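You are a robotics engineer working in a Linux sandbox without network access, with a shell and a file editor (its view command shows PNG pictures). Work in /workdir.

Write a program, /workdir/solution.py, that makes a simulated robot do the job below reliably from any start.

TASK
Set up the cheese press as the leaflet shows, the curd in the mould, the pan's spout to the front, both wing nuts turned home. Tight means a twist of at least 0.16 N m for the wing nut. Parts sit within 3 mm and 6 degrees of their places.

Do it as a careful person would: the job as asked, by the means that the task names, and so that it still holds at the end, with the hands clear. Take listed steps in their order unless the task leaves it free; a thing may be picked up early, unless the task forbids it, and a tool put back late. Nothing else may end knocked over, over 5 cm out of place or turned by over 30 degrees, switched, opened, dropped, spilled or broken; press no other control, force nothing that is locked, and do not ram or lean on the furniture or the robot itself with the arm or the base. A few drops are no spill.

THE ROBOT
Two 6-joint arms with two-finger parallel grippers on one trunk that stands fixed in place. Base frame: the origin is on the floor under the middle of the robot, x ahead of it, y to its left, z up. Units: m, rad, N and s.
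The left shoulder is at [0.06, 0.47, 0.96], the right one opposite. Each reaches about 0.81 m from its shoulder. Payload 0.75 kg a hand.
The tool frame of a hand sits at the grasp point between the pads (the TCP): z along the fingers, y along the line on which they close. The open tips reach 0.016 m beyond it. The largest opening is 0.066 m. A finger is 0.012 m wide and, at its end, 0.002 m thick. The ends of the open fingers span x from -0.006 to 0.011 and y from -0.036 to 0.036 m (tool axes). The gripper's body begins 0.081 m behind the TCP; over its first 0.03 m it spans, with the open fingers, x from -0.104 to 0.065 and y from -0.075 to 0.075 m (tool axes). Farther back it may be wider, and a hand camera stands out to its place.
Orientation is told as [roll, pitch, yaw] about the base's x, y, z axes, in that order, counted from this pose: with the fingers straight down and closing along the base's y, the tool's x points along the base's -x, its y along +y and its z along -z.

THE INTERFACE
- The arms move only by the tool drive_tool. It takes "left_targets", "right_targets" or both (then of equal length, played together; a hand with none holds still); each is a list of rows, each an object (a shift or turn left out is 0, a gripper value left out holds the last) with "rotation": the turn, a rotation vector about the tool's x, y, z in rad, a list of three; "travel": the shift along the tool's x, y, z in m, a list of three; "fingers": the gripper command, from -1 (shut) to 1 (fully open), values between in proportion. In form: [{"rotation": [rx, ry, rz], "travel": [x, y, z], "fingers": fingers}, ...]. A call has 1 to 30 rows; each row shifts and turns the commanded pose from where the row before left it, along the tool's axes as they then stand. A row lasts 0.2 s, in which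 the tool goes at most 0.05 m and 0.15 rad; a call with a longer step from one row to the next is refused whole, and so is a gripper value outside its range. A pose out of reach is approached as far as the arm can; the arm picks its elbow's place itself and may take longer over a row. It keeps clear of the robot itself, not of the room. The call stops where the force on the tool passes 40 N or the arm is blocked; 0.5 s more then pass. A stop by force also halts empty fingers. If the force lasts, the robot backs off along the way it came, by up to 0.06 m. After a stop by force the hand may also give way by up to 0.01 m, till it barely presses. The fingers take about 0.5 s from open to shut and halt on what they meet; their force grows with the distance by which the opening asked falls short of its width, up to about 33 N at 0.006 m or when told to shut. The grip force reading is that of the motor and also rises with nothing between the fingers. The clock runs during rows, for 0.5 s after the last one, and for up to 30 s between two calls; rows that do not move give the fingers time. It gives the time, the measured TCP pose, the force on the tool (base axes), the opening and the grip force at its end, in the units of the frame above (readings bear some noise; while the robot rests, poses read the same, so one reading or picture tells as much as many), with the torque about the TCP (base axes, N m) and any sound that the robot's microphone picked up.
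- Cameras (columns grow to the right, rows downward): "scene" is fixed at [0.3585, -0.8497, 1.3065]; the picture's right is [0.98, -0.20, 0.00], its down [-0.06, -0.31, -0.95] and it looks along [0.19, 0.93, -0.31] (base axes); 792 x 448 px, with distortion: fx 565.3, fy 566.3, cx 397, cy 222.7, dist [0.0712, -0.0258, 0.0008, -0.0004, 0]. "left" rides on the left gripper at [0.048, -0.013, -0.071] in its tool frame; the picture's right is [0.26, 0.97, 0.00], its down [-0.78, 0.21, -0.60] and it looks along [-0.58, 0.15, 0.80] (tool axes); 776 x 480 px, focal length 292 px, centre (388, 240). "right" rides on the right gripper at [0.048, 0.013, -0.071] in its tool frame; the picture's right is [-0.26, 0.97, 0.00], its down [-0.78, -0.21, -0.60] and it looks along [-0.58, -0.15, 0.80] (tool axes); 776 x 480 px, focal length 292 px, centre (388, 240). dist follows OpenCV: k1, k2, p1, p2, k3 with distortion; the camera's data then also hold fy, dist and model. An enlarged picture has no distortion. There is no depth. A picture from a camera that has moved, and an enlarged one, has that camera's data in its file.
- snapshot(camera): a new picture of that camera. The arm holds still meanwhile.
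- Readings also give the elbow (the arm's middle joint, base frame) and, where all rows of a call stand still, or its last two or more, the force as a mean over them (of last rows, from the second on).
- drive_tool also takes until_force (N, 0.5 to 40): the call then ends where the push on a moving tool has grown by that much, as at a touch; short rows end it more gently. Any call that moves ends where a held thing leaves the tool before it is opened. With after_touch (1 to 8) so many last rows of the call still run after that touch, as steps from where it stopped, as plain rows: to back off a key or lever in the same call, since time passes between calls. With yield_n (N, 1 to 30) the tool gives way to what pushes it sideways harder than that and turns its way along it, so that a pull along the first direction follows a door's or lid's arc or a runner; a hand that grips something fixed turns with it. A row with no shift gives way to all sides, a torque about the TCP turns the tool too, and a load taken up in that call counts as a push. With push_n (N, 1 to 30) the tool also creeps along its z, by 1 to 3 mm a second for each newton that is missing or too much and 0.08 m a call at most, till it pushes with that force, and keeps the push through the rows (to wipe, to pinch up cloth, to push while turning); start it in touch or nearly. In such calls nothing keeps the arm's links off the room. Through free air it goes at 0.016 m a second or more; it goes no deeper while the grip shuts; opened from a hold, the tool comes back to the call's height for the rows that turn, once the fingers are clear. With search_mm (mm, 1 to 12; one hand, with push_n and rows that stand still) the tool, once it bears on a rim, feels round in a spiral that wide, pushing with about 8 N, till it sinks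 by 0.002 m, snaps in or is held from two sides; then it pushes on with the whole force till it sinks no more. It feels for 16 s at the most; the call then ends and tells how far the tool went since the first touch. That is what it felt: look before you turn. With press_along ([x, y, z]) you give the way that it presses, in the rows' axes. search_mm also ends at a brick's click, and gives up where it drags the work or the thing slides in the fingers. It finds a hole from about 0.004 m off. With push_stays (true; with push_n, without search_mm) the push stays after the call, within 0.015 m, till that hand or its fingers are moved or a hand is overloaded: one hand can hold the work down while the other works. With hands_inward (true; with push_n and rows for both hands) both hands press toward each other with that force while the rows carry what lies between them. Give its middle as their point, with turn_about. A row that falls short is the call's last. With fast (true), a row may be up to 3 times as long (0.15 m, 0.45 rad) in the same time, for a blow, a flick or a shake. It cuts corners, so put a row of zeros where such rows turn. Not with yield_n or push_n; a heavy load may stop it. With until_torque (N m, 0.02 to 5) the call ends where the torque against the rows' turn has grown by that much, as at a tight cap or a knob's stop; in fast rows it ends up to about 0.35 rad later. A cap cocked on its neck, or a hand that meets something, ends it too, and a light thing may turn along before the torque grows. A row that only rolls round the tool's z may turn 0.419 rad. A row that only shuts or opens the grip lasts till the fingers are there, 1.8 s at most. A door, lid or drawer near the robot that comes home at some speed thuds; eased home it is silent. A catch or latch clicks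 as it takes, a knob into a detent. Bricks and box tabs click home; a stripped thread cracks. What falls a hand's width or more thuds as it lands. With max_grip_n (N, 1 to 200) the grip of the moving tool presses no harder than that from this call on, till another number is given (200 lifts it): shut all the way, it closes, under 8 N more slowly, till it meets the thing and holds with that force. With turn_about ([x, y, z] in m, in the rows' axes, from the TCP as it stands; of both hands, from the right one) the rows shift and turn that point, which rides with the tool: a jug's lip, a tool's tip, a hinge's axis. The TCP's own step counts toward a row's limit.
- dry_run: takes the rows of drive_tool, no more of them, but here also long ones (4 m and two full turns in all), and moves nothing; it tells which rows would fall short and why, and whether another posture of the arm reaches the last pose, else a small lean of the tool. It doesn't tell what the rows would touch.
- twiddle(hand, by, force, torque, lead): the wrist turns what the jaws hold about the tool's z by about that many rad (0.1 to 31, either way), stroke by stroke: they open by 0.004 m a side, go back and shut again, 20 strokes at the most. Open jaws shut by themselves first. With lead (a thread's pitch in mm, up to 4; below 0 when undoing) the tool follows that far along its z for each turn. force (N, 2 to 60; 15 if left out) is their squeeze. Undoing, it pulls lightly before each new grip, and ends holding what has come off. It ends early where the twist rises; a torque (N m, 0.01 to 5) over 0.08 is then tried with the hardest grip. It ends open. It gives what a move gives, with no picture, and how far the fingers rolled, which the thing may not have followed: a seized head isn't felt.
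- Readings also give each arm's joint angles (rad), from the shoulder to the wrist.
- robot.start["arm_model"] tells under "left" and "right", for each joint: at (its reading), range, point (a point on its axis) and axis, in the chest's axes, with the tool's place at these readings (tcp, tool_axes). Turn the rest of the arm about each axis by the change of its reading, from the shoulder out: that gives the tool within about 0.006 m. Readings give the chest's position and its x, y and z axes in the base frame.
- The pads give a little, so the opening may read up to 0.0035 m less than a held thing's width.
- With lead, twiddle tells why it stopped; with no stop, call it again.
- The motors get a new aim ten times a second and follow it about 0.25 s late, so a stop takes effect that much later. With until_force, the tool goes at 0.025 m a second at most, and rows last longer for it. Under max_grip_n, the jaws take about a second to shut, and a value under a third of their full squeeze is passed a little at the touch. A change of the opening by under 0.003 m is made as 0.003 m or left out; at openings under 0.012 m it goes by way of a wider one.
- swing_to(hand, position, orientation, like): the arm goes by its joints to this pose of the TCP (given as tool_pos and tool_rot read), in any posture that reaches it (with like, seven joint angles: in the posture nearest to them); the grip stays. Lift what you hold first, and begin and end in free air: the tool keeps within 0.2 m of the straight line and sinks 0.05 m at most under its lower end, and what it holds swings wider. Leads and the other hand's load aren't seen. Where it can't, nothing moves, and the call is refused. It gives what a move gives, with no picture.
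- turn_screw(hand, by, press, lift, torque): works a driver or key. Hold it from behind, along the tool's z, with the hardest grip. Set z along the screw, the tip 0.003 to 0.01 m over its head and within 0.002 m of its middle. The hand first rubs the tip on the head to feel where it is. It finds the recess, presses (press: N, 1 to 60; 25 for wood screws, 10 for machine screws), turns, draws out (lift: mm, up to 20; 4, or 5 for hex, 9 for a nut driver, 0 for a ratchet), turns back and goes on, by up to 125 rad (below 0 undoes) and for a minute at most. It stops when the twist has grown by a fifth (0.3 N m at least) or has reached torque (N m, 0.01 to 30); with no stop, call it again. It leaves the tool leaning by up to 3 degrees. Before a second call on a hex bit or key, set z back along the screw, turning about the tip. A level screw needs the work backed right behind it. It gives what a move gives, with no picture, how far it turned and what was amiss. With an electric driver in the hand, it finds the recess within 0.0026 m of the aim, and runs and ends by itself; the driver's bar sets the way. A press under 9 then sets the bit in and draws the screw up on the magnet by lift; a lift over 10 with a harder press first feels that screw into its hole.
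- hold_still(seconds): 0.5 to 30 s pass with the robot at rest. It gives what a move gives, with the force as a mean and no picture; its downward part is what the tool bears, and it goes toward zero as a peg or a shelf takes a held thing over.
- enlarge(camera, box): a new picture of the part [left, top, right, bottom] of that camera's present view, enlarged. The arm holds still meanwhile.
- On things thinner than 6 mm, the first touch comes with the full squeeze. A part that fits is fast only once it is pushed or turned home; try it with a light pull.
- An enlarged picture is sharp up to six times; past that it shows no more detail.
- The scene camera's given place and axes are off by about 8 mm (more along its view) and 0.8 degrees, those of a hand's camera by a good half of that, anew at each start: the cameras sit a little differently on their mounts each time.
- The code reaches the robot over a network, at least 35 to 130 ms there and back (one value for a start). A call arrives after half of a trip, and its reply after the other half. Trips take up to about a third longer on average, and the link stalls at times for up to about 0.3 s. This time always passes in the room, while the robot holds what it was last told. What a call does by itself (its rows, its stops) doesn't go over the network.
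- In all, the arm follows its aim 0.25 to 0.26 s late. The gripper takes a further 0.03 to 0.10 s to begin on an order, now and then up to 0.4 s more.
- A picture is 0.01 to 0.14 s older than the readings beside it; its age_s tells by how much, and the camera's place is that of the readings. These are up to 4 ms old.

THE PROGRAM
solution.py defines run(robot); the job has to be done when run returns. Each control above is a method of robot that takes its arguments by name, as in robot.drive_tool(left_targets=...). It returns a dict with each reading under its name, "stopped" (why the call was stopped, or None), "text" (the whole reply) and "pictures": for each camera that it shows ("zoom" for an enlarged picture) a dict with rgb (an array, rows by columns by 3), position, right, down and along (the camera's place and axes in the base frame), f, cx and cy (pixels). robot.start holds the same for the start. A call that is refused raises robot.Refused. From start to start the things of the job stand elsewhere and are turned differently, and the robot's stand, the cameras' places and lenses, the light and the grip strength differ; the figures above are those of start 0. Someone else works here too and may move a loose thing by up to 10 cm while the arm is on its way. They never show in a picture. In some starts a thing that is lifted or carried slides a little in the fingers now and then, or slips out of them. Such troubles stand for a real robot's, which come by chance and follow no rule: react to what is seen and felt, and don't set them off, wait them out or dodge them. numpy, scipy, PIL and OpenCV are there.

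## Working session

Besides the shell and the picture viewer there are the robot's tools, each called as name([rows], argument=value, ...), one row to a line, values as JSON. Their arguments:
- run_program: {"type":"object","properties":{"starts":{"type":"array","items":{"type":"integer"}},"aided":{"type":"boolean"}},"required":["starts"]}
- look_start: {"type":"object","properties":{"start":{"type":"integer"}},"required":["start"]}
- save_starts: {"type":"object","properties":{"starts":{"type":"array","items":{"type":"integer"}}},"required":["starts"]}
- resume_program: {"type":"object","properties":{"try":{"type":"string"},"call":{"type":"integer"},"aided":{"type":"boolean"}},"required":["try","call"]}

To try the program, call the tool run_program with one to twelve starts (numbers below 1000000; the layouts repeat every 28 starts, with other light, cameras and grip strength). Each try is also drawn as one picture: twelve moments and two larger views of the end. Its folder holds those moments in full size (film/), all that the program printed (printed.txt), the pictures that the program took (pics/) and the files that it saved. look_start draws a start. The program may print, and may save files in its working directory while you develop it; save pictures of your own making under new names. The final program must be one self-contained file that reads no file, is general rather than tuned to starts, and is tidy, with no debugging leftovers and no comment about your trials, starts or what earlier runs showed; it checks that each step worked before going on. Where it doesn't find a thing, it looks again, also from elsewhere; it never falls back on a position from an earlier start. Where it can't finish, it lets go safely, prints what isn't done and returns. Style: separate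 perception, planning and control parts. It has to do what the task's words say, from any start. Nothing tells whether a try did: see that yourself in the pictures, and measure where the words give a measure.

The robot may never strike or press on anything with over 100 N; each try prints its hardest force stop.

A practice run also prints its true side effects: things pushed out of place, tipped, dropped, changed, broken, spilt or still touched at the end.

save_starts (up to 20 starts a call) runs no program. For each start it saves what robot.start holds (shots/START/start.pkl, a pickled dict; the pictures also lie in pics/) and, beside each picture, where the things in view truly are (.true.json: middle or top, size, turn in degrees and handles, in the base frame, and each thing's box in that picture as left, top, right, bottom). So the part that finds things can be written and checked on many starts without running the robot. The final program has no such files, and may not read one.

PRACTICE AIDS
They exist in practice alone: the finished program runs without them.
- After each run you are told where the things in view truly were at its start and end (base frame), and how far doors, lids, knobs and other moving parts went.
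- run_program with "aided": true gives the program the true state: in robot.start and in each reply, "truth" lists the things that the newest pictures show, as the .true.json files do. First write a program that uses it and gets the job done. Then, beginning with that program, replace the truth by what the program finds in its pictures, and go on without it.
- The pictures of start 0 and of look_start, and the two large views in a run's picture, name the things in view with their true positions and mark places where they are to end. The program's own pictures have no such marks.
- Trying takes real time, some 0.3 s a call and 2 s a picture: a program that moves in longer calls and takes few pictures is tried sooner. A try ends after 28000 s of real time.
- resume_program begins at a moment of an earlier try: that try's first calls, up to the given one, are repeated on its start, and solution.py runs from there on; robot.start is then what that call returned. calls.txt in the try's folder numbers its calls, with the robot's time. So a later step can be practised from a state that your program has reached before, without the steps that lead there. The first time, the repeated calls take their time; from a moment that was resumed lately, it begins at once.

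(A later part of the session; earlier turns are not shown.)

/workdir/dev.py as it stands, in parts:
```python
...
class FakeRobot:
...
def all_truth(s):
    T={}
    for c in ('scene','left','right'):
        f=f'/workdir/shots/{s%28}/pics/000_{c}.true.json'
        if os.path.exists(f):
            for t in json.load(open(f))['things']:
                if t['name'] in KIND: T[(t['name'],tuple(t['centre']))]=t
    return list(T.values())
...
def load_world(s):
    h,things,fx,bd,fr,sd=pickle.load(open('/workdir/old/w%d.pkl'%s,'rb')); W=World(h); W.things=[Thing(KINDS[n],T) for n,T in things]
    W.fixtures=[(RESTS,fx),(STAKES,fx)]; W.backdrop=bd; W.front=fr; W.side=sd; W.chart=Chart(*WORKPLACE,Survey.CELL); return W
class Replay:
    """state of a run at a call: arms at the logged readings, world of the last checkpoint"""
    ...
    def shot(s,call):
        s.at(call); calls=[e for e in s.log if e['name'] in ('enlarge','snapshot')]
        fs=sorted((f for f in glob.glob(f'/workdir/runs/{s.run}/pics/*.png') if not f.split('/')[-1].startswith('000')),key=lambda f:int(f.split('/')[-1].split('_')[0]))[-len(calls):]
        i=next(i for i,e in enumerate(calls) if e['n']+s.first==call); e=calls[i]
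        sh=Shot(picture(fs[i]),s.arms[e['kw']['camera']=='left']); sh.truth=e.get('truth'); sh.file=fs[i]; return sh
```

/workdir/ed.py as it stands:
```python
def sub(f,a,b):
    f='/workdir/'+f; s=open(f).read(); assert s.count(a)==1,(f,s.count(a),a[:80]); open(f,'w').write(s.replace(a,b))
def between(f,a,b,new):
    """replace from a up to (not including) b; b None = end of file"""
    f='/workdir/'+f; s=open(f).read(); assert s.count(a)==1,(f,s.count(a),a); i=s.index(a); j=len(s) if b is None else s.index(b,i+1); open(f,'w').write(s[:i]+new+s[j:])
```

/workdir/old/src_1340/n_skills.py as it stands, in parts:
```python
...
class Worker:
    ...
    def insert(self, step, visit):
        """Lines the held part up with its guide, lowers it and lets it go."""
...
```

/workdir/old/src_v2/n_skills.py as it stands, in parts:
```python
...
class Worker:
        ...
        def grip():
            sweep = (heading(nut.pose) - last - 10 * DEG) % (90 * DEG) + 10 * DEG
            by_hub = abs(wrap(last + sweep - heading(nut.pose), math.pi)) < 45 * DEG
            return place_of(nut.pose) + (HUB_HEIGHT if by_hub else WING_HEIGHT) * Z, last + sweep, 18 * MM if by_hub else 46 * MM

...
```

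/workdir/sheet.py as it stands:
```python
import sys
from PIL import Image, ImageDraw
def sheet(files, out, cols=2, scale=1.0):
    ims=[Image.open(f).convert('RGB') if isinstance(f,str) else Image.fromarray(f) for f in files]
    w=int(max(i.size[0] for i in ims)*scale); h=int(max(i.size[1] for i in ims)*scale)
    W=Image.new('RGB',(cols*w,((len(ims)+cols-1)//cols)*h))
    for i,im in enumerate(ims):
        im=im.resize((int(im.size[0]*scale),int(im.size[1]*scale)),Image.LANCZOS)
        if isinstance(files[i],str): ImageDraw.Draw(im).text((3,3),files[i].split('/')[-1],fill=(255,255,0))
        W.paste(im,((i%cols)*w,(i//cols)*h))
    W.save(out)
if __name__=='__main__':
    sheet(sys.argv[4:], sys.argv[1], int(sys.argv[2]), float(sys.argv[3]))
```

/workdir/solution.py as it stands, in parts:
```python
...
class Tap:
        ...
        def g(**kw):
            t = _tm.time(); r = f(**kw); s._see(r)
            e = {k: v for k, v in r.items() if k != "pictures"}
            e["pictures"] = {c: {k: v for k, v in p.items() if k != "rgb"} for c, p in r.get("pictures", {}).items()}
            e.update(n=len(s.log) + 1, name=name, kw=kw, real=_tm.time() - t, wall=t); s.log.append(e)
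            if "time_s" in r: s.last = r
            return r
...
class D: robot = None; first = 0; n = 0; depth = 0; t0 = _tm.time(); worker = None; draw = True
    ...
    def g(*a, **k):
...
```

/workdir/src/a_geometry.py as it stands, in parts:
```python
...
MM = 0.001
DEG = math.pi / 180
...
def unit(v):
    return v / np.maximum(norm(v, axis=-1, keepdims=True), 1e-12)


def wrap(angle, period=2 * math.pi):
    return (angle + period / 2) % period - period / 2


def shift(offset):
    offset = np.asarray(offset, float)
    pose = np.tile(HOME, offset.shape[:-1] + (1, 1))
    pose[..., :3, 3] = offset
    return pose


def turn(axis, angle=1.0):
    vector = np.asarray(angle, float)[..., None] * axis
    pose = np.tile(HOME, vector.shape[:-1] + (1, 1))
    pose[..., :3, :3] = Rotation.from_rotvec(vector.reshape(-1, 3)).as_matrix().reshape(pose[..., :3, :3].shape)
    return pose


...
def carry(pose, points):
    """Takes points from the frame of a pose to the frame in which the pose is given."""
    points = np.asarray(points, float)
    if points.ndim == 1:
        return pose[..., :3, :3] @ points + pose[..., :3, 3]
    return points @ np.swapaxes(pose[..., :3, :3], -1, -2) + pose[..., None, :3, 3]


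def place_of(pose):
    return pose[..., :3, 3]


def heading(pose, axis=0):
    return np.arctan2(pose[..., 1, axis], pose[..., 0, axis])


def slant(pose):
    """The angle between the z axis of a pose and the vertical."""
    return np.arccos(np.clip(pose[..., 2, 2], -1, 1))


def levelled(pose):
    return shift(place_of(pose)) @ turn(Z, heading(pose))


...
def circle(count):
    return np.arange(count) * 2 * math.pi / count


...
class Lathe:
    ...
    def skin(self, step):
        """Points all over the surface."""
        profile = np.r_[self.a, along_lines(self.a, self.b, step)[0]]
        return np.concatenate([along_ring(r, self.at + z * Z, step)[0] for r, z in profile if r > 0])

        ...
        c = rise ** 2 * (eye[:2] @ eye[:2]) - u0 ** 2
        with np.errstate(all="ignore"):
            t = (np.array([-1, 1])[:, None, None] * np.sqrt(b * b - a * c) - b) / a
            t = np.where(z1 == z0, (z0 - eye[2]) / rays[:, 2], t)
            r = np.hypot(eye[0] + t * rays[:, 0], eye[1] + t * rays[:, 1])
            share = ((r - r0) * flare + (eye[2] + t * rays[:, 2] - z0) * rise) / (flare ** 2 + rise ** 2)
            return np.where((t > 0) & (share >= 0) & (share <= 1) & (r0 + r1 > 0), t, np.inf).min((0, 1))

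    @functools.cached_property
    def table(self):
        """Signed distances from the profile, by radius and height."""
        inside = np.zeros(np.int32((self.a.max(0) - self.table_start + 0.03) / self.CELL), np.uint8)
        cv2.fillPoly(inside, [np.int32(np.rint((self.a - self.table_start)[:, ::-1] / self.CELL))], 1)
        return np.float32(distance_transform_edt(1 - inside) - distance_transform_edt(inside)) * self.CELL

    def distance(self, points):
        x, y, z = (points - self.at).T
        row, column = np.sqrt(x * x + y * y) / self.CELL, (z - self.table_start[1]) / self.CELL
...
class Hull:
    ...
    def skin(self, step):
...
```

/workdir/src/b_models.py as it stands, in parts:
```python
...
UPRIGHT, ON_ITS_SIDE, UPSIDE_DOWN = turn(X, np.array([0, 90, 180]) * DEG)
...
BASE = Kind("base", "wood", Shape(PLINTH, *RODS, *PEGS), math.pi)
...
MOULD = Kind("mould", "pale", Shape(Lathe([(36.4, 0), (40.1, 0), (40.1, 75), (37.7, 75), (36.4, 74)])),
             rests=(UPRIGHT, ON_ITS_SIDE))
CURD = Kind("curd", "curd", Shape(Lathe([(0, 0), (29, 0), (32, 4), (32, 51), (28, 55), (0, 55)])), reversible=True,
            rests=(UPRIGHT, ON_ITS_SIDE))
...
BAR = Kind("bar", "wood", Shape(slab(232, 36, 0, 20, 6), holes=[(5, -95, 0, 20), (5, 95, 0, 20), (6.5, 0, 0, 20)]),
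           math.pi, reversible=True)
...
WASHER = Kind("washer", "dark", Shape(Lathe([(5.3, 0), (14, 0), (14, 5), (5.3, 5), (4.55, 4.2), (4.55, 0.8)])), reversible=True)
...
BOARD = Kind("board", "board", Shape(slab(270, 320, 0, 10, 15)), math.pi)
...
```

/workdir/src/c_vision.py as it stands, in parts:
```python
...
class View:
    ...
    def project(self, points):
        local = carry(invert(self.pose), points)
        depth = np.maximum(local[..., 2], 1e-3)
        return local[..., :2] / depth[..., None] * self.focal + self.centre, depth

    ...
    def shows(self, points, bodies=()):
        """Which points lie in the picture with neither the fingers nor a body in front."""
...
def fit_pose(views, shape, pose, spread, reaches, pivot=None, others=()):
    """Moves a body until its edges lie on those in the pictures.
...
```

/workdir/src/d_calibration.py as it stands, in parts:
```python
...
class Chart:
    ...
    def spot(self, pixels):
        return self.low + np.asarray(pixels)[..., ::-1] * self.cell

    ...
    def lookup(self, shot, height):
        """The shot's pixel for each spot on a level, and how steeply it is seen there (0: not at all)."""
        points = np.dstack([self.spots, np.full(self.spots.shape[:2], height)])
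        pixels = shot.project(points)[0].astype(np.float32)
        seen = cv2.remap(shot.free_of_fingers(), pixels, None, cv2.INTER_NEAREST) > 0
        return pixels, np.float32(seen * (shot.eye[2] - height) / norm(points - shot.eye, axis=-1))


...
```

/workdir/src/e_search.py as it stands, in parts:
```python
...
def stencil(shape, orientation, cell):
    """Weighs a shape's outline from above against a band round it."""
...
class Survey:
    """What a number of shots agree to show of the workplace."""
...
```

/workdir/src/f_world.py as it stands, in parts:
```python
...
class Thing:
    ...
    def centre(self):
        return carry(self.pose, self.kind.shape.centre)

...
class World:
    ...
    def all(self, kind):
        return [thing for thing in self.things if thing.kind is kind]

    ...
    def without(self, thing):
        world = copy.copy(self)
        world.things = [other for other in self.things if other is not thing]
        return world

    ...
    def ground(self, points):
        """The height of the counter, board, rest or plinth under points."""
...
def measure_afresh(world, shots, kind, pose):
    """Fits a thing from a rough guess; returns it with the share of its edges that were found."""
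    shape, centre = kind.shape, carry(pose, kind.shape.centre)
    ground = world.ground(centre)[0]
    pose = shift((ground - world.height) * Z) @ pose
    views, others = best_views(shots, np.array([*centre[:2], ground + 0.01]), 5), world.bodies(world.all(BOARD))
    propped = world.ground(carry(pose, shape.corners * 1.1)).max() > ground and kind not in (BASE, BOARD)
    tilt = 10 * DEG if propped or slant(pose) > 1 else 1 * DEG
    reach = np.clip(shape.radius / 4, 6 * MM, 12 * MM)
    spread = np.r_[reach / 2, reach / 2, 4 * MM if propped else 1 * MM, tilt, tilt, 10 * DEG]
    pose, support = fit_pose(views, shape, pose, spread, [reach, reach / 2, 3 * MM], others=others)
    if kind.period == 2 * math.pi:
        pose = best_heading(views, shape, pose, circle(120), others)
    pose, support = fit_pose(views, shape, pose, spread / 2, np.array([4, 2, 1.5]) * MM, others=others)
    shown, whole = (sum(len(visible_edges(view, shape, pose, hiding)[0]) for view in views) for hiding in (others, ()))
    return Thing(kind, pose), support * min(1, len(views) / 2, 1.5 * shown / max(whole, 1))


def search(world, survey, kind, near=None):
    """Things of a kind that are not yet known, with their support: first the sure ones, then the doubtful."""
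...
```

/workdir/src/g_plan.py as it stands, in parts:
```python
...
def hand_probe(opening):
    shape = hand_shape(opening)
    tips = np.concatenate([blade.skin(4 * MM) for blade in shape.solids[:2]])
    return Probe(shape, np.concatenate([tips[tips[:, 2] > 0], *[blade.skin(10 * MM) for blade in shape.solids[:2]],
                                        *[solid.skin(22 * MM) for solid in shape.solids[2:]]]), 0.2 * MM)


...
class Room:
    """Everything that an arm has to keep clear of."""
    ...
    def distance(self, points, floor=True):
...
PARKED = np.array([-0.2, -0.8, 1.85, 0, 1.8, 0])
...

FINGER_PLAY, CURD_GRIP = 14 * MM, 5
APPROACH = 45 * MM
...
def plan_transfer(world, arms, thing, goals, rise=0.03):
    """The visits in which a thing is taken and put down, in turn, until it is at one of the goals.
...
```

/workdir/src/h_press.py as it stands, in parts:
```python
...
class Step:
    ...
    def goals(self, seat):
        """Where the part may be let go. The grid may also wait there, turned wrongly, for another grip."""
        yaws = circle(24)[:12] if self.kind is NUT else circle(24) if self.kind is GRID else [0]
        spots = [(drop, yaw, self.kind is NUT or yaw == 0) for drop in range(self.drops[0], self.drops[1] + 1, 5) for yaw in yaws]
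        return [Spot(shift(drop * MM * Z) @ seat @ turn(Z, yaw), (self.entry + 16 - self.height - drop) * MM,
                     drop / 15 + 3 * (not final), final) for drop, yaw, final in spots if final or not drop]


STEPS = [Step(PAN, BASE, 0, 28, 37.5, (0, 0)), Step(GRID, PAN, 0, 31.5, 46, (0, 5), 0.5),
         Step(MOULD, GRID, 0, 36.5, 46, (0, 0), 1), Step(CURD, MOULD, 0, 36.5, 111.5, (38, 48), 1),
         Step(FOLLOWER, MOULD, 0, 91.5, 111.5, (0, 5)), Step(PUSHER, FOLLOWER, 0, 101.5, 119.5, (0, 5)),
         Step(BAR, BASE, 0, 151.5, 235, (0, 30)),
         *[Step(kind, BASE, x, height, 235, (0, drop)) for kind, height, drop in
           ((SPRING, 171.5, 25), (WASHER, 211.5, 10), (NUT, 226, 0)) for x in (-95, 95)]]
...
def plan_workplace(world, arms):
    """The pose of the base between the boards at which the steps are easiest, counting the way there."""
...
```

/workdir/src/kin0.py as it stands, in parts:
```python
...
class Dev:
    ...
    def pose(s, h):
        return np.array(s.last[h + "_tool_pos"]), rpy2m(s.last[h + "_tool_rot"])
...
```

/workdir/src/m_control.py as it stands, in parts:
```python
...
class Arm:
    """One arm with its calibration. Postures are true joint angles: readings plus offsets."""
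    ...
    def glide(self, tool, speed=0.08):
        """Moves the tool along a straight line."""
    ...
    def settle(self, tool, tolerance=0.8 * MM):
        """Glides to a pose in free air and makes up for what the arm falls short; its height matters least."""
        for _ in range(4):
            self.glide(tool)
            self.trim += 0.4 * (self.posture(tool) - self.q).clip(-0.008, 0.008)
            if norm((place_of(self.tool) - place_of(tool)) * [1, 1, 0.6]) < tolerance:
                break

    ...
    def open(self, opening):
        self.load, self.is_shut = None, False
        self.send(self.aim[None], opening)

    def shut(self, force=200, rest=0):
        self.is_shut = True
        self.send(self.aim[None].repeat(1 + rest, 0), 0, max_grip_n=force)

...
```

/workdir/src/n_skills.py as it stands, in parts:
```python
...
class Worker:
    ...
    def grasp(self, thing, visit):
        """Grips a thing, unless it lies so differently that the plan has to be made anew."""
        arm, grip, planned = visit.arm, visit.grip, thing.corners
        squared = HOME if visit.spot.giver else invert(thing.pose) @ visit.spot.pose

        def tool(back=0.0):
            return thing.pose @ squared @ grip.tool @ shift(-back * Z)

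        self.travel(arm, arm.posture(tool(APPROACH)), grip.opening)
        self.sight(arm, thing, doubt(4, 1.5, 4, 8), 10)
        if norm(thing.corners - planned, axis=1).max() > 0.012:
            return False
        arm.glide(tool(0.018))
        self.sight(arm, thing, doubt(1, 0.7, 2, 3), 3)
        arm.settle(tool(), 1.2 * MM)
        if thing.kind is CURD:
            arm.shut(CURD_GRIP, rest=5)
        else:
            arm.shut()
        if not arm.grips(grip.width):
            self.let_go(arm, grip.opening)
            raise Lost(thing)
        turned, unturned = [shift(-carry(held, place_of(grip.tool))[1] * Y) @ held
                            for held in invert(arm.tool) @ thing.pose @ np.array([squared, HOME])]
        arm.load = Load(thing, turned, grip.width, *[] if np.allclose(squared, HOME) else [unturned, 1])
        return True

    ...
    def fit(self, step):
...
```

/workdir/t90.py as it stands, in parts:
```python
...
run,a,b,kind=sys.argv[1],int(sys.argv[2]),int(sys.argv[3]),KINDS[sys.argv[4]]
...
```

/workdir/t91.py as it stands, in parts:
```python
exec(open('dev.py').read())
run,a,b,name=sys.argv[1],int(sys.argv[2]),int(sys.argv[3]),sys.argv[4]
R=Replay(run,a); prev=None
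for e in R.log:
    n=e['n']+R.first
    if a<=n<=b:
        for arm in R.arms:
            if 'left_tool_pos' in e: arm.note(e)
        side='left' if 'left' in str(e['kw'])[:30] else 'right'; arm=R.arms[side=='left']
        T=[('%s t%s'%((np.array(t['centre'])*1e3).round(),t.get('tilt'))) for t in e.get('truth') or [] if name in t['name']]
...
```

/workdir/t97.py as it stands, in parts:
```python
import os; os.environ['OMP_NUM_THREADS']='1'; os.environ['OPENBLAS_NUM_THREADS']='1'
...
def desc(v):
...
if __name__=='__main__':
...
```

```bash
cd /workdir && cat > t98.py <<'EOF'
"""stress: plans with displaced things. t98.py mode seed starts..."""
exec(open('t97.py').read().split("if __name__")[0])
mode=sys.argv[1]; rng=np.random.default_rng(int(sys.argv[2]))
for s in map(int,sys.argv[3:]):
    W=load_world(s); rb=FakeRobot(s); arms=[Arm(rb,k) for k in ('right','left')]
    for a in arms: a.reading=PARKED*a.mirror
    base=W.all(BASE)[0]
    tb=[t for t in all_truth(s) if t['name']=='press base'][0]; base.pose=shift(place_of(base.pose))@turn(Z,heading(base.pose)+(0 if abs(wrap(heading(base.pose)-tb['yaw']*DEG))<1.5 else math.pi))
    base.pose=plan_workplace(W,arms); base.pose=shift([*rng.uniform(-.008,.008,2),0])@base.pose@turn(Z,rng.uniform(-3,3)*DEG); done=[]; out=[]
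    for step in STEPS:
        t=[t for t in W.all(step.kind) if t not in done][0]; t0=time.time(); old=t.pose
        if mode!='lying' or (len(t.kind.rests)>1 and step.x<=0):
            for _ in range(40):
                rest=t.kind.rests[1] if mode=='lying' else old if t.kind is not BAR else levelled(old)
                P=turn(Z,rng.uniform(-3.14,3.14) if mode=='lying' else rng.uniform(-.3,.3))@shift(-place_of(rest))@rest@shift(-t.kind.shape.centre)
                P=shift([*(carry(old,t.kind.shape.centre)[:2]+rng.uniform(.03,.1)*unit(rng.normal(size=2))),0])@P
                pts=carry(P,t.kind.shape.skin(t.kind.shape.radius/5)); g=W.ground(pts)
                P=shift((g.max()-pts[:,2].min())*Z)@P
                if (np.ptp(g)<1e-3 or t.kind is BAR) and Room(W,[],[t,*W.all(BOARD)]).distance(carry(P,t.kind.shape.skin(t.kind.shape.radius/5))+1e-3*Z,floor=False).min()>(.008 if t.kind is not BAR else -.001) and pts[:,0].min()>W.front and min(b.distance(carry(P,t.kind.shape.centre)[None])[0] for b in W.all(BOARD))<.06: t.pose=P; break
            try:
                V=plan_transfer(W,arms,t,step.goals(base.pose@step.seat)); out.append('%s%d'%(step.kind.name[:2],len(V)//2)+('!OFF' if any(v.spot.giver and v.spot.cost>15 for v in V) else '')+('(%ds)'%(time.time()-t0) if time.time()-t0>20 else ''))
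            except Trouble as e: out.append('**%s@%s y%d**'%(step.kind.name,(t.centre[:2]*1e3).round().astype(int).tolist(),heading(t.pose)/DEG))
        t.pose=base.pose@step.seat; done.append(t); W.seated[step]=t
    print(s,*out,flush=True)
EOF
(python3 t98.py moved 1 $(seq 0 27) > /tmp/moved1.txt 2>&1 &) ; python3 t90.py 034_start15 206 212 mould .43,.28
```

```text
[0.43 0.28 0.96] 3
[0.493, 0.276, 0.965] 90
0.70 [0.49 0.28 0.96] room True d 2 -> [0.5  0.28 0.97] 0.14 True
0.34 [0.49 0.27 0.95] room True d 2 -> [0.5  0.27 0.96] 0.09 True
0.14 [0.33 0.22 0.96] room True d 170 
0.14 [0.32 0.28 0.96] room True d 169 
0.13 [0.3  0.21 0.95] room False d 199 
0.11 [0.36 0.22 0.95] room True d 145 
0.08 [0.3  0.29 0.95] room False d 194 
0.08 [0.3  0.27 0.95] room False d 189 
0.08 [0.36 0.17 0.95] room True d 167 
```

```bash
cd /workdir && cat > /tmp/e4.py <<'EOF'
import sys; sys.path.insert(0,'/workdir')
from ed import *
f='src/f_world.py'
sub(f,'''    """Fits a thing from a rough guess; returns it with the share of its edges that were found."""''',
'''    """Fits a thing from a rough guess; returns it with the share of its edges that were found.

    The outline of a stout drum on its side does not tell its heading, so several are tried.
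    """''')
sub(f,'''    pose, support = fit_pose(views, shape, pose, spread, [reach, reach / 2, 3 * MM], others=others)
''','''    headings = circle(16) if kind in (MOULD, CURD) and slant(pose) > 1 else np.zeros(1)
    pose, _ = max((fit_pose(views, shape, guess, spread, [reach, reach / 2, 3 * MM], others=others)
                   for guess in shift(centre) @ turn(Z, headings) @ shift(-centre) @ pose), key=lambda fit: fit[1])
''')
EOF
python3 /tmp/e4.py; time python3 t90.py 034_start15 206 212 mould .43,.28 | head -4;  python3 lg.py 034_start15 -b | tail -32 | cut -c1-130
```

```text
[0.43 0.28 0.96] 3
[0.493, 0.276, 0.965] 90
0.70 [0.49 0.28 0.96] room True d 2 -> [0.5  0.28 0.97] 0.70 True
0.34 [0.49 0.27 0.95] room True d 2 -> [0.5  0.27 0.96] 0.09 True
#151 t301 r1082 HOVER [0.7 -0.2] TRUE (1 0) z51 t1 y-31
#157 t308 r1096 check_seat left grid off [0 0 0]
#169 t327 r1137 run right grid off [-2.3 0.2 30.2]
#182 t343 r1180 HOVER [0 -0.1] TRUE (1 0) z51 t0 y0
#191 t352 r1202 HOVER [0.2 0.4] TRUE (2 1) z49 t0 y-1
#197 t359 r1217 check_seat right grid off [0 0 0]
#198 t359 r1219 align step1:grid
#202 t370 r1240 fit step2:mould
#205 t380 r1253 !! take Lost the mould was lost from sight
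#205 t380 r1253 find_again mould[429 285 965] t0
#212 t389 r1274 look_round 
#252 t461 r1401 fit63 mould v2 sup 0.23 d [-5.05 -1.74 -2.1 ] [-0 0.2 -0.4]
#256 t468 r1413 fit64 mould v2 sup 0.08 d [-0.65 -3.61 -1.96] [-2.4 -3 -5.5]
#256 t468 r1413 !! find_again Trouble the mould is nowhere to be seen
#256 t468 r1413 find_again mould[429 285 965] t0
#262 t477 r1431 look_round 
#301 t549 r1551 fit65 mould v2 sup 0.20 d [-4.5 1.38 0.92] [1.3 -2.5 1.2]
#301 t549 r1551 !! find_again Trouble the mould is nowhere to be seen
#301 t549 r1551 find_again mould[429 285 965] t0
#307 t557 r1569 look_round 
#346 t628 r1694 fit66 mould v2 sup 0.23 d [-4.94 -1.47 -1.97] [-0 0.3 -0.5]
#350 t634 r1704 fit67 mould v2 sup 0.07 d [-1.09 -5.38 -1.39] [-0.1 -2.7 -0.3]
#355 t647 r1721 fit68 mould v2 sup 0.20 d [6.96 -0.06 -0.58] [-6.2 -0 -0 ]
#355 t647 r1721 !! find_again Trouble the mould is nowhere to be seen
#355 t647 r1721 find_again mould[429 285 965] t0
#362 t658 r1741 look_round 
#401 t730 r1863 fit69 mould v2 sup 0.15 d [1.7 4.7 -0 ] [0.7 -0.8 -0.8]
#405 t736 r1873 fit70 mould v2 sup 0.07 d [0.83 0.08 1.29] [0.5 -1.2 1.2]
#410 t749 r1894 fit71 mould v2 sup 0.17 d [7.13 -0.47 -0.76] [-6.1 -0.1 0.1]
#410 t749 r1894 !! find_again Trouble the mould is nowhere to be seen
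#410 t749 r1894 withdraw 
#411 t753 r1898 end
real	0m3.931s
user	0m3.461s
sys	0m0.418s
```

View /tmp/s.jpg

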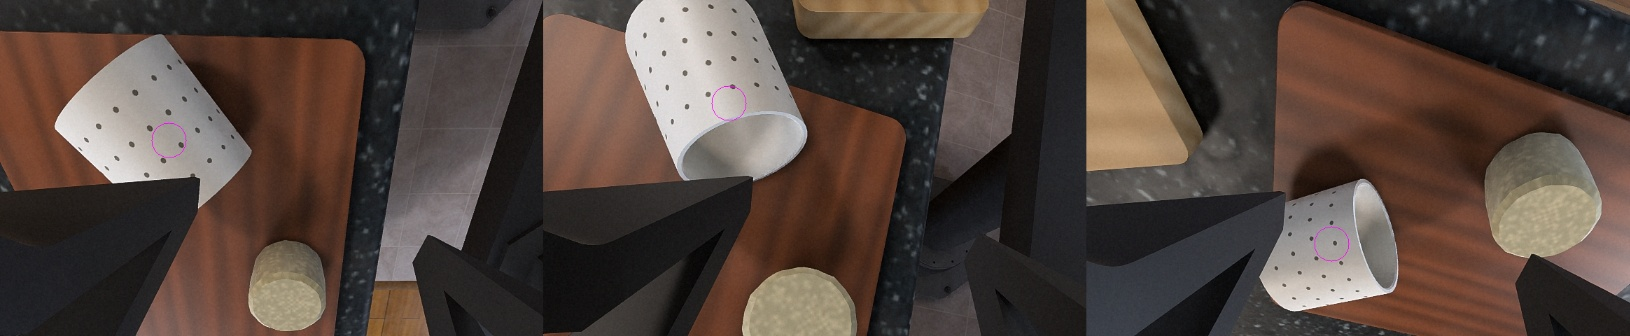

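```bash
cd /workdir && cat /tmp/moved1.txt; python3 lg.py 034_start19 470 530 -a | cut -c1-150 | head -50; python3 t90.py 034_start19 502 511 washer .45,-.05 | head; python3 t91.py 034_start19 492 502 "washer" | grep -v enlar | cut -c1-150
```

```text
0 pa1 gr2 mo1 cu1 fo1 pu1 ba2 sp2 sp1 **washer@[508, -310] y8** **washer@[515, -194] y16** nu2 nu1
#470 t718 r1878 check_seat left spring off [0 0 0]
  f166 o spring .65 1.8 -0.0 -0.1 | 0 0 0
#471 t718 r1880 fit step9:washer
#471 t718 r1888 plan_transfer -> [<right lean 39 az 0 at [558 -258 933] c0.2> <right lean 40 az 16 at [461 -131 925] c0.9> <left lean 50 az -58 at
#471 t718 r1888 take washer[558 -258 936] t0 <right lean 39 az 0 at [558 -258 933] c0.2>
  f167 t washer .92 -0.9 0.1 -0.7 | -0 -0 0
  f168 t washer .95 -0.0 0.1 -0.1 | 0 -0 -0
#478 t737 r1914 settle 1 [0.54 0.71 -0.35]
#479 t738 r1916 shut -> 24.8 F [-7.7 -4 0.5]
  f169 l washer .94 -1.3 -0.4 1.0 | 1 -0 -0
#481 t740 r1923 plan_transfer -> [<right lean 39 az 22 at [426 -34 915] c0.1> <left lean 50 az -7 at [426 -34 915] c1.7> <left lean 50 az -41 at [
#481 t740 r1923 put_down <right lean 39 az 22 at [426 -34 915] c0.1>
  f170 l washer .80 0.0 0.0 -0.1 | 0 0 -0
  f171 l washer .81 0.0 0.0 -0.1 | 0 0 -0
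#484 t748 r1940 settle 1 [-0.48 -0.54 -1.6 ]
  f172 t washer .77 0.1 -0.0 -0.0 | 0 0 0
#488 t752 r1949 plan_transfer -> [<left lean 49 az -7 at [426 -34 916] c1.0> <left lean 50 az -41 at [466 47 1126] c0.0 FINAL>] 0s
#488 t752 r1949 take washer[426 -34 918] t0 <left lean 49 az -7 at [426 -34 916] c1.0>
  f173 t washer .86 0.0 -0.8 -0.7 | -0 -0 0
  f174 t washer .83 0.2 -0.2 -0.2 | -0 -0 0
#498 t769 r1973 settle 4 [-2.74 -2.19 0.33]
#499 t771 r1975 shut -> 0.0 F [-0.6 1 4.8]
#501 t774 r1978 !! take Lost the washer was lost from sight
#501 t774 r1979 find_again washer[426 -35 917] t0
#511 t798 r2018 look_round 
[ 0.56 -0.26  0.93] 3
[0.546, -0.327, 0.935] 0
0.63 [ 0.24 -0.16  0.92] room False d 352 
0.51 [ 0.4  -0.29  0.92] room True d 154 
0.48 [0.61 0.02 0.92] room True d 356 
0.46 [ 0.59 -0.06  0.92] room True d 273 
0.43 [0.63 0.17 0.92] room True d 500 
0.43 [0.23 0.18 0.92] room False d 596 
0.37 [0.61 0.17 0.92] room True d 497 
0.35 [0.39 0.02 0.92] room True d 383 
493 drive l t764 tip [413.8 -33.1 928.2] w42 F [-5.3 10.6  0.5] [423. -37. 917.] t0 [ 546. -327.  935.] t0  
495 drive l t766 tip [425.9 -37.5 919.1] w42 F [-5.9 11.4  3. ] [423. -37. 917.] t0 [ 546. -327.  935.] t0  
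496 drive l t767 tip [426.6 -37.3 919.3] w42 F [ 1.4 -8.4  4.1] [423. -37. 917.] t0 [ 546. -327.  935.] t0  
497 drive l t768 tip [426.6 -37.3 919.3] w42 F [ 1.3 -7.7  1. ] [423. -37. 917.] t0 [ 546. -327.  935.] t0  
498 drive l t769 tip [426.6 -37.3 919.3] w42 F [-2.  -0.3  4.3] [423. -37. 917.] t0 [ 546. -327.  935.] t0  
499 drive l t771 tip [430.6 -34.7 919.2] w0 F [-0.6  1.   4.8] [451. -50. 917.] t0 [ 546. -327.  935.] t0  
500 drive l t772 tip [433.6 -32.8 919.3] w41 F [-1.1  2.   4. ] [451. -50. 917.] t0 [ 546. -327.  935.] t0  
501 drive l t774 tip [402.8 -23.4 943.9] w41 F [  5.1 -13.4  -2.7] [451. -50. 917.] t0 [ 546. -327.  935.] t0  
502 drive l t778 tip [ 201.1  498.5 1150.7] w41 F [ 2.4 -0.7  4.4] [451. -50. 917.] t0 [ 546. -327.  935.] t0  Traceback (most recent call last):
  File "/workdir/t90.py", line 17, in <module>
    cv2.imwrite('/tmp/s.jpg',cv2.resize(np.hstack(ims),None,fx=.7,fy=.7))
                                        ~~~~~~~~~^^^^^
    return _nx.concatenate(arrs, 1, dtype=dtype, casting=casting)
           ~~~~~~~~~~~~~~~^^^^^^^^^^^^^^^^^^^^^^^^^^^^^^^^^^^^^^^
ValueError: need at least one array to concatenate
```

View /tmp/s.jpg

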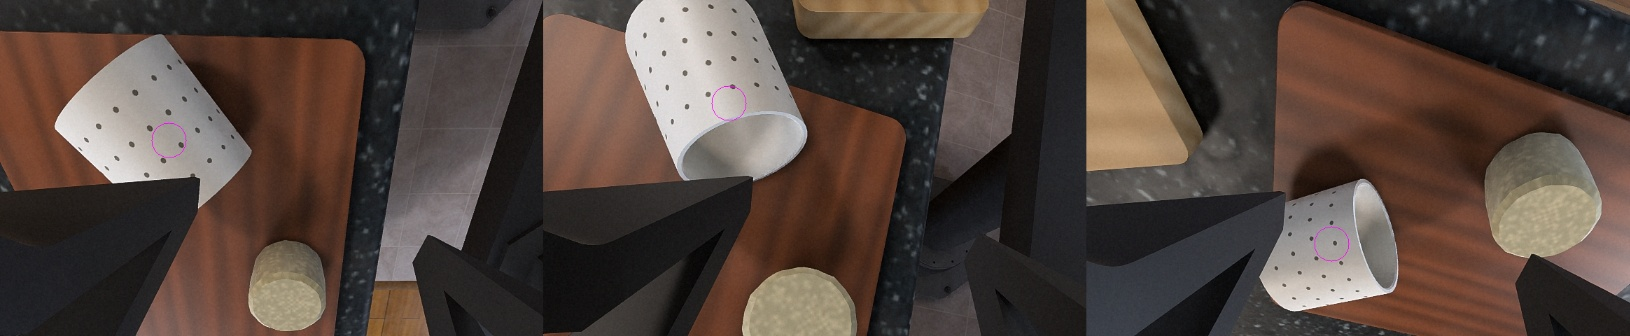

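```bash
cd /workdir && cat > t99.py <<'EOF'
exec(open('dev.py').read())
R=Replay('034_start19',502); W=R.world
ids=[e['n']+R.first for e in R.log if e['name'] in('enlarge','snapshot') and 492<=e['n']+R.first<=545]; print(ids)
ims=[]
for n in ids:
    s=R.shot(n); p=np.array([.453,-.048,.918]) if n>499 else np.array([.426,-.034,.918])
    if s.shows(p[None])[0]:
        u=s.project(p)[0].astype(int); r=int(s.focal*.045/norm(s.eye-p)); im=cv2.copyMakeBorder(s.rgb[...,::-1],r,r,r,r,cv2.BORDER_CONSTANT)[u[1]:u[1]+2*r,u[0]:u[0]+2*r]
        im=cv2.resize(im,(300,300)); cv2.putText(im,'%d r%d'%(n,r),(5,20),0,.6,(0,255,255),1); ims.append(im)
ims=ims[:10]; ims+=[ims[0]*0]*(10-len(ims)); cv2.imwrite('/tmp/s.jpg',np.vstack([np.hstack(ims[:5]),np.hstack(ims[5:])]))
EOF
python3 t99.py; cat /tmp/moved1.txt
```

```text
[492, 494, 505, 507, 511, 514, 516, 518, 520, 522, 524, 526, 528, 531, 533, 535, 537, 539, 541, 543, 545]
0 pa1 gr2 mo1 cu1 fo1 pu1 ba2 sp2 sp1 **washer@[508, -310] y8** **washer@[515, -194] y16** nu2 nu1
1 pa1 gr2 mo1 cu1 fo1 pu2 ba1 sp2 sp1 wa2 **washer@[401, -405] y-3** nu1 nu1
```

View /tmp/s.jpg

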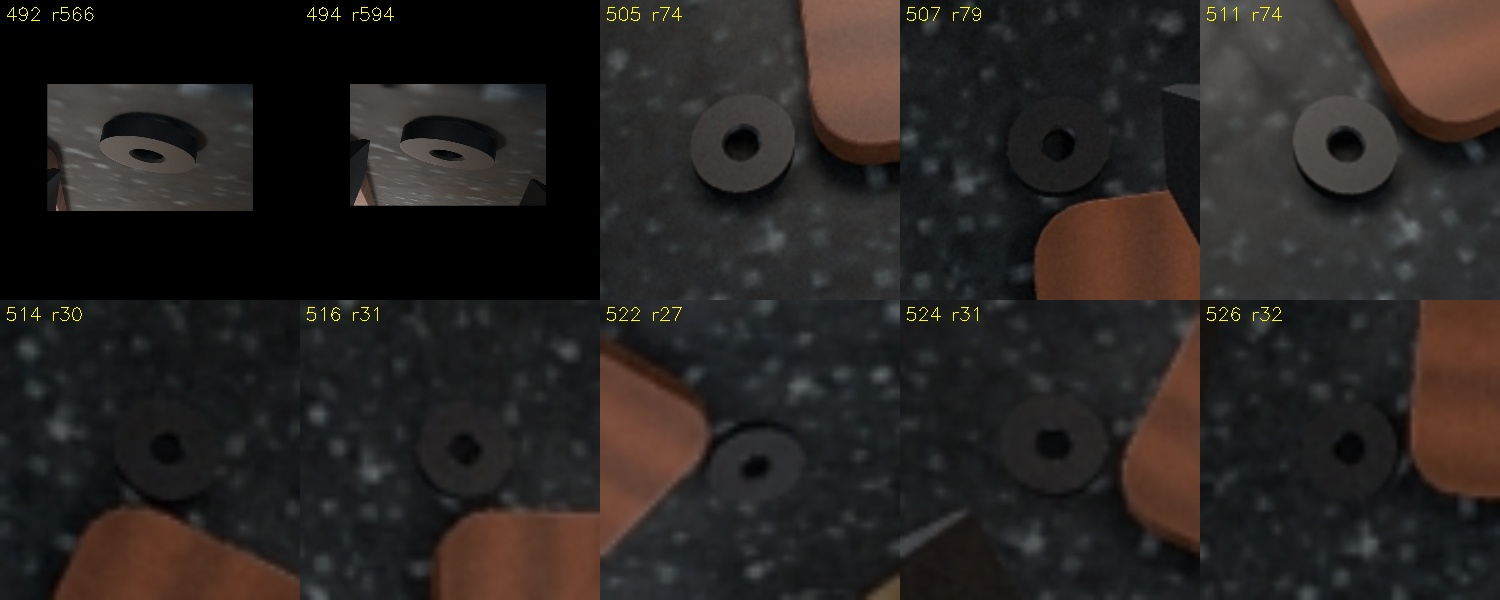

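```bash
cd /workdir && grep -n "class Chart" -A26 src/*.py | cut -d- -f3- ; cat > /tmp/e5.py <<'EOF'
import sys; sys.path.insert(0,'/workdir')
from ed import *
f='src/e_search.py'
between(f,'''    def guesses(self, kind):''',None,'''    def ring_likeness(self):
        """How much each spot of the bare counter looks like a smooth ring round a hole: a washer is as dark as the counter."""
        radii = np.hypot(*np.indices((17, 17)) - 8) * self.CELL / MM
        ring = np.float32(np.interp(radii, [3.5, 5.5, 13, 15], [0, 1, 1, 0.5]))
        votes, total = 0, 0.1
        for shot in self.shots:
            pixels, steepness = self.chart.lookup(shot, self.height + 5 * MM)
            tone = np.log(cv2.remap(cv2.GaussianBlur(np.float32(shot.rgb).mean(2), (0, 0), 1), pixels, None, cv2.INTER_LINEAR) + 8)
            match = cv2.matchTemplate(tone, ring, cv2.TM_CCOEFF_NORMED, mask=np.float32(radii < 15.5))
            weight = (steepness > 0.4) * steepness ** 4
            votes, total = votes + weight * np.pad(np.nan_to_num(match).clip(-1, 1), 8), total + weight
        return np.float32(votes / total)

    def guesses(self, kind):
        """Likely poses of a thing by its colour and outline, with their scores."""
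        coarse = math.ceil(kind.shape.radius / 0.045)
        for rest in kind.rests:
            stature = np.ptp(carry(rest, kind.shape.corners)[:, 2])
            share = self.share(kind.material)
            if 0.036 < stature < 0.1:
                share = np.minimum(share, self.share(kind.material, round(stature, 2)))
            share = cv2.blur(share, (coarse, coarse))[::coarse, ::coarse]
            pattern = stencil(kind.shape, rest, coarse * self.CELL)
            period = 2 * math.pi if rest is ON_ITS_SIDE else kind.period
            yaws = np.arange(0, period + 1e-6, min(0.3, 0.012 / kind.shape.radius))
            scores = np.array([cv2.filter2D(share, -1, cv2.warpAffine(
                pattern, cv2.getRotationMatrix2D((len(pattern) // 2,) * 2, yaw / DEG, 1), pattern.shape)) for yaw in yaws])
            best = np.maximum(scores.max(0), self.ring_likeness() - 0.15) if kind is WASHER else scores.max(0)
            for row, column in np.argwhere((best == cv2.dilate(best, np.ones((11, 11)))) & (best > 0.08)):
                pose = turn(Z, yaws[scores[:, row, column].argmax()]) @ rest @ shift(-kind.shape.centre)
                foot = self.height - carry(pose, kind.shape.corners)[:, 2].min()
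                yield best[row, column], shift([*self.chart.spots[row * coarse, column * coarse], foot]) @ pose
''')
EOF
python3 /tmp/e5.py; cat > t100.py <<'EOF'
exec(open('dev.py').read())
R=Replay('034_start19',502); W=R.world; th=W.all(WASHER)[0]; print([t.centre for t in W.all(WASHER)]); th=min(W.all(WASHER),key=lambda t:norm(t.centre[:2]-[.558,-.258])); W2=W.without(th)
for a,b in ((502,511),(512,550)):
    shots=[R.shot(e['n']+R.first) for e in R.log if e['name'] in('enlarge','snapshot') and a<=e['n']+R.first<=b]
    S=Survey(shots,W.height); t0=time.time(); m=S.ring_likeness(); print(len(shots),time.time()-t0)
    pk=np.argwhere((m==cv2.dilate(m,np.ones((11,11))))&(m>.2)); pk=sorted(pk,key=lambda p:-m[tuple(p)])[:8]
    print([('%.2f'%m[tuple(p)],(S.chart.spots[tuple(p)]*1e3).round().tolist()) for p in pk])
    for t,s in itertools.islice(search(W2,S,WASHER,np.array([.426,-.035,.917]) if a==502 else None),3): print('found',t.centre*1e3,s,time.time()-t0)
EOF
python3 t100.py; cat /tmp/moved1.txt
```

```text
src/d_calibration.py:43:class Chart:
    """A level patch of the workplace as a picture from straight above."""

    def __init__(self, low, high, cell):
        self.low, self.cell = np.array(low, float), cell
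        rows, columns = np.ceil((np.array(high) - low) / cell).astype(int)
        self.spots = self.spot(np.stack(np.meshgrid(np.arange(columns), np.arange(rows)), -1))

    def spot(self, pixels):
        return self.low + np.asarray(pixels)[..., ::-1] * self.cell

    def pixel(self, spots):
        return ((np.asarray(spots)[..., :2] - self.low) / self.cell)[..., ::-1]

    def lookup(self, shot, height):
        """The shot's pixel for each spot on a level, and how steeply it is seen there (0: not at all)."""
        points = np.dstack([self.spots, np.full(self.spots.shape[:2], height)])
        pixels = shot.project(points)[0].astype(np.float32)
        seen = cv2.remap(shot.free_of_fingers(), pixels, None, cv2.INTER_NEAREST) > 0
        return pixels, np.float32(seen * (shot.eye[2] - height) / norm(points - shot.eye, axis=-1))


WORKPLACE = ([0.2, -0.85], [0.9, 0.85])
USUAL_COUNTER_HEIGHT = 0.91


def speckles(shot, charts):
[array([ 0.55, -0.32,  0.94]), array([ 0.56, -0.26,  0.93])]
3 0.8843984603881836
[('0.74', [456.0, -46.0]), ('0.35', [430.0, -136.0]), ('0.32', [438.0, -48.0]), ('0.31', [510.0, -44.0]), ('0.31', [398.0, -144.0]), ('0.30', [436.0, -88.0]), ('0.30', [440.0, -70.0]), ('0.30', [492.0, -224.0])]
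found [454.73 -46.84 917.78] 0.5327246675618124 2.3054559230804443
18 4.881864547729492
[('0.71', [456.0, -46.0]), ('0.36', [752.0, 602.0]), ('0.33', [604.0, -366.0]), ('0.33', [320.0, -794.0]), ('0.33', [436.0, 690.0]), ('0.33', [586.0, 478.0]), ('0.32', [524.0, -232.0]), ('0.32', [582.0, 422.0])]
found [455.06 -46.72 918.55] 0.5382904954371122 11.647565126419067
found [709.86 -78.91 921.  ] 0.26061007837734107 24.935659646987915
found [406.58 573.85 919.6 ] 0.25525858971905313 24.936715126037598
0 pa1 gr2 mo1 cu1 fo1 pu1 ba2 sp2 sp1 **washer@[508, -310] y8** **washer@[515, -194] y16** nu2 nu1
1 pa1 gr2 mo1 cu1 fo1 pu2 ba1 sp2 sp1 wa2 **washer@[401, -405] y-3** nu1 nu1
2 pa1 gr2 mo1 cu1 fo1 pu1 ba2 sp1 sp1 wa2(20s) wa1 nu1 nu1
3 pa1 gr2 mo1 cu1 fo1 pu1 ba1 sp1 sp1 **washer@[421, -464] y-5** **washer@[561, -372] y-1** nu1 nu1
4 pa2 gr2 mo1 cu1 fo1 pu1 ba2 sp1 sp1 **washer@[532, -495] y-3** **washer@[526, -505] y-11** nu1 nu1
```

```bash
cd /workdir && pkill -f t98.py; cat > /tmp/e6.py <<'EOF'
import sys; sys.path.insert(0,'/workdir')
from ed import *
f='src/e_search.py'
sub(f,'''    def ring_likeness(self):''','''    @functools.cached_property
    def ring_likeness(self):''')
sub(f,'''np.maximum(scores.max(0), self.ring_likeness() - 0.15)''','''np.maximum(scores.max(0), 2 * self.ring_likeness - 0.7)''')
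sub('t98.py','''            try:
''','''            t.pose=shift(np.clip(0.5*MM-Room(W,[],[t]).distance(t.corners).min(),0,3*MM)*Z)@t.pose
            try:
''')
sub('t98.py',"        if mode!='lying' or (","        if mode.startswith('only') and t.kind.name not in mode: pass\n        elif mode!='lying' or (")
EOF
python3 /tmp/e6.py; time python3 t98.py onlywasher 1 0 1 3 4
```

```text
0 wa2 wa2
1 wa2 wa1
3 wa1 wa1
4 wa1 wa1
real	0m37.560s
user	0m36.650s
sys	0m0.900s
```

```bash
cd /workdir && cat > /tmp/e7.py <<'EOF'
import sys; sys.path.insert(0,'/workdir')
from ed import *
f='src/n_skills.py'
sub(f,'''        """Grips a thing, unless it lies so differently that the plan has to be made anew."""''',
'''        """Grips a thing, unless it lies so differently that the plan has to be made anew.

        Finger tips that graze the ground stick to it, so they are lined up a little higher.
        """''')
sub(f,'''        arm.settle(tool(), 1.2 * MM)
        if thing.kind is CURD:
            arm.shut(CURD_GRIP, rest=5)
        else:
            arm.shut()
''','''        grazing = Room(self.world, [], [thing]).distance(carry(tool(), hand_probe(grip.opening).points)).min() < 2 * MM
        arm.settle(shift(grazing * 2.5 * MM * Z) @ tool(), 1.2 * MM)
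        if grazing:
            arm.glide(tool())
        if grazing or thing.kind is CURD:
            arm.shut(GENTLE_GRIP, rest=5)
        if thing.kind is not CURD:
            arm.shut()
''')
sub('src/g_plan.py','FINGER_PLAY, CURD_GRIP =','FINGER_PLAY, GENTLE_GRIP =')
EOF
python3 /tmp/e7.py; grep -n CURD_GRIP src/* exp/*.txt; (python3 t98.py moved 1 $(seq 0 27) > /tmp/moved1.txt 2>&1 &); (python3 t98.py lying 1 $(seq 0 27) > /tmp/lying1.txt 2>&1 &); for s in 12 20 21 17 18; do echo == $s; python3 lg.py 034_start$s -b | grep -E "!!|find_again|FEEL|shed|set_aside" | cut -c1-140; done
```

```text
== 12
#39 t87 r672 set_aside pusher[426 -210 957] t0 [[[520 -52 915] y-1] [[492 -48 915] y17] [[464 -44 915] y35] [[436 -40 915] y53] [[408 -36 91
#150 t284 r989 !! take Stopped the left arm was stopped: stopped in row 5 (left hand): the held thing left the tool; the commanded pose is n
#151 t285 r991 find_again pan[579 363 935] t0
#225 t394 r1219 !! take Lost the grid was lost from sight
#225 t394 r1219 find_again grid[529 193 944] t0
== 20
#353 t578 r1726 FEEL 9s [4.3 4.2 -29.5]
#368 t608 r1805 FEEL 13s [5.2 5.6 -67.1]
#369 t612 r1814 set_aside spring[406 23 1102] t1
#375 t622 r1836 !! run Trouble the spring does not go in
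#401 t665 r1946 FEEL 11s [0.9 -1.4 -9.8]
#934 t1728 r4612 !! plan_strokes NoWay no arm can turn the nut
== 21
#527 t834 r2190 FEEL 18s [5.9 5.6 -6.5]
#533 t840 r2211 !! run Lost the base was lost from sight
#533 t840 r2211 set_aside nut[350 176 1182] t20
#540 t852 r2235 find_again base[429 131 1035] t0
#818 t1392 r3653 !! tighten Stopped the right arm was stopped: stopped in row 1 (right hand): the held thing left the tool; the commanded po
== 17
#404 t632 r1700 FEEL 11s [2.4 2.3 -16.8]
== 18
```

```bash
cd /workdir && for s in 12 16 17 18 19 20 21; do echo -n "$s: "; python3 lg.py 034_start$s -b | awk '/step7/{p=1} /turn_home/{p=0} p' | grep -E "fit step|HOVER|FEEL" | sed -E 's/^#[0-9]+ t[0-9]+ r[0-9]+ //; s/fit step[0-9]+://; s/HOVER \[[^]]*\] TRUE//; s/ y-?[0-9]+//' | tr '\n' ' '; echo; done; python3 lg.py 034_start21 505 535 -a | cut -c1-120
```

```text
12: spring  (1 -0) z240 t1 spring  (0 1) z240 t1 washer  (3 -0) z239 t0 washer  (-1 1) z242 t0 nut  (3 1) z239 t0 nut  (-1 0) z239 t0 
16: spring  (-1 -1) z238 t0 spring  (3 -4) z240 t0 FEEL 8s [-0.1 1.5 -30.4] washer  (1 -1) z240 t0 washer  (-2 1) z239 t0 nut  (-0 -1) z241 t1 nut  (-1 0) z238 t1 
17: spring  (-0 -1) z242 t1 spring  (2 2) z239 t25 FEEL 11s [2.4 2.3 -16.8]  (1 2) z242 t9 washer  (-0 0) z239 t0 washer  (0 1) z243 t0 nut  (-0 1) z239 t0 nut  (0 1) z239 t1 
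18: spring  (1 -3) z243 t1 spring  (2 -2) z242 t0 washer  (0 -1) z240 t0 washer  (1 -1) z238 t0 nut  (1 -1) z240 t1 nut  (-0 -1) z238 t0 
19: spring  (1 -1) z245 t0 spring  (0 -1) z243 t0 washer 
20: spring  (-4 -3) z241 t1 FEEL 9s [4.3 4.2 -29.5]  (-4 -3) z244 t1 FEEL 13s [5.2 5.6 -67.1] spring  (-4 -4) z241 t0 FEEL 11s [0.9 -1.4 -9.8] spring  (0 -2) z243 t0 washer  (1 1) z242 t0 washer  (0 -1) z240 t0 nut  (1 1) z238 t0 nut  (-2 0) z237 t1 
21: spring  (0 -1) z245 t0 spring  (2 0) z243 t0  (1 0) z244 t0 washer  (0 -0) z240 t0 washer  (-0 0) z240 t0 nut  (1 -1) z243 t0 nut  (1 0) z238 t0 FEEL 18s [5.9 5.6 -6.5] nut  (0 -3) z238 t1 
  f184 t nut .84 0.2 0.1 -0.5 | 0 -0 0
  f185 t nut .82 0.2 -0.0 -0.2 | 0 0 -0
#510 t797 r2078 settle 2 [0.12 0.3 -0.51]
#511 t799 r2080 shut -> 44.8 F [-0.9 5.8 2.1]
  f186 l nut .82 -0.3 -0.2 -0.1 | 0 0 0
#513 t800 r2085 plan_transfer -> [<left lean 49 az -33 at [514 173 1141] c0.0 FINAL>] 0s
#513 t800 r2085 run left nut off [-146.9 -256.8 -186.4]
  f187 l nut .73 -0.1 0.0 0.3 | -0 0 -0
  f188 l nut .73 -0.1 0.0 0.3 | -0 0 -0
  f189 l nut .72 -0.0 -0.0 0.1 | -0 1 -0
  f190 s press .58 1.2 0.1 0.8 | -0 0 0
#522 t813 r2114 settle 4 [-0.08 0.04 -0.82]
  f191 l nut .75 -0.1 0.0 0.2 | 0 -0 0
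  f192 s press .57 -0.1 0.0 0.1 | 0 0 -0
#523 t813 r2117 HOVER [0.1 -0 ] TRUE (1 0) z238 t0 y31
  f193 l nut .80 -0.0 0.0 0.0 | 1 0 1
#527 t834 r2190 FEEL 18s [5.9 5.6 -6.5]
  f194 l nut .80 -0.4 -0.0 -0.8 | 1 3 0
  f195 l nut .74 -0.3 -0.1 -1.0 | 1 3 0
  f196 l nut .72 -0.4 -0.0 -0.7 | 0 3 -0
  f197 s press .19 3.1 7.7 0.1 | 0 -0 1
#533 t840 r2211 !! run Lost the base was lost from sight
#533 t840 r2211 set_aside nut[350 176 1182] t20
#533 t840 r2211 plan_transfer -> [<left lean -37 az 28 at [387 410 936] c0.0 FINAL>] 0s
#533 t840 r2211 put_down <left lean -37 az 28 at [387 410 936] c0.0 FINAL>
  f198 l nut .82 -0.2 -0.1 -1.1 | 0 3 -0
```

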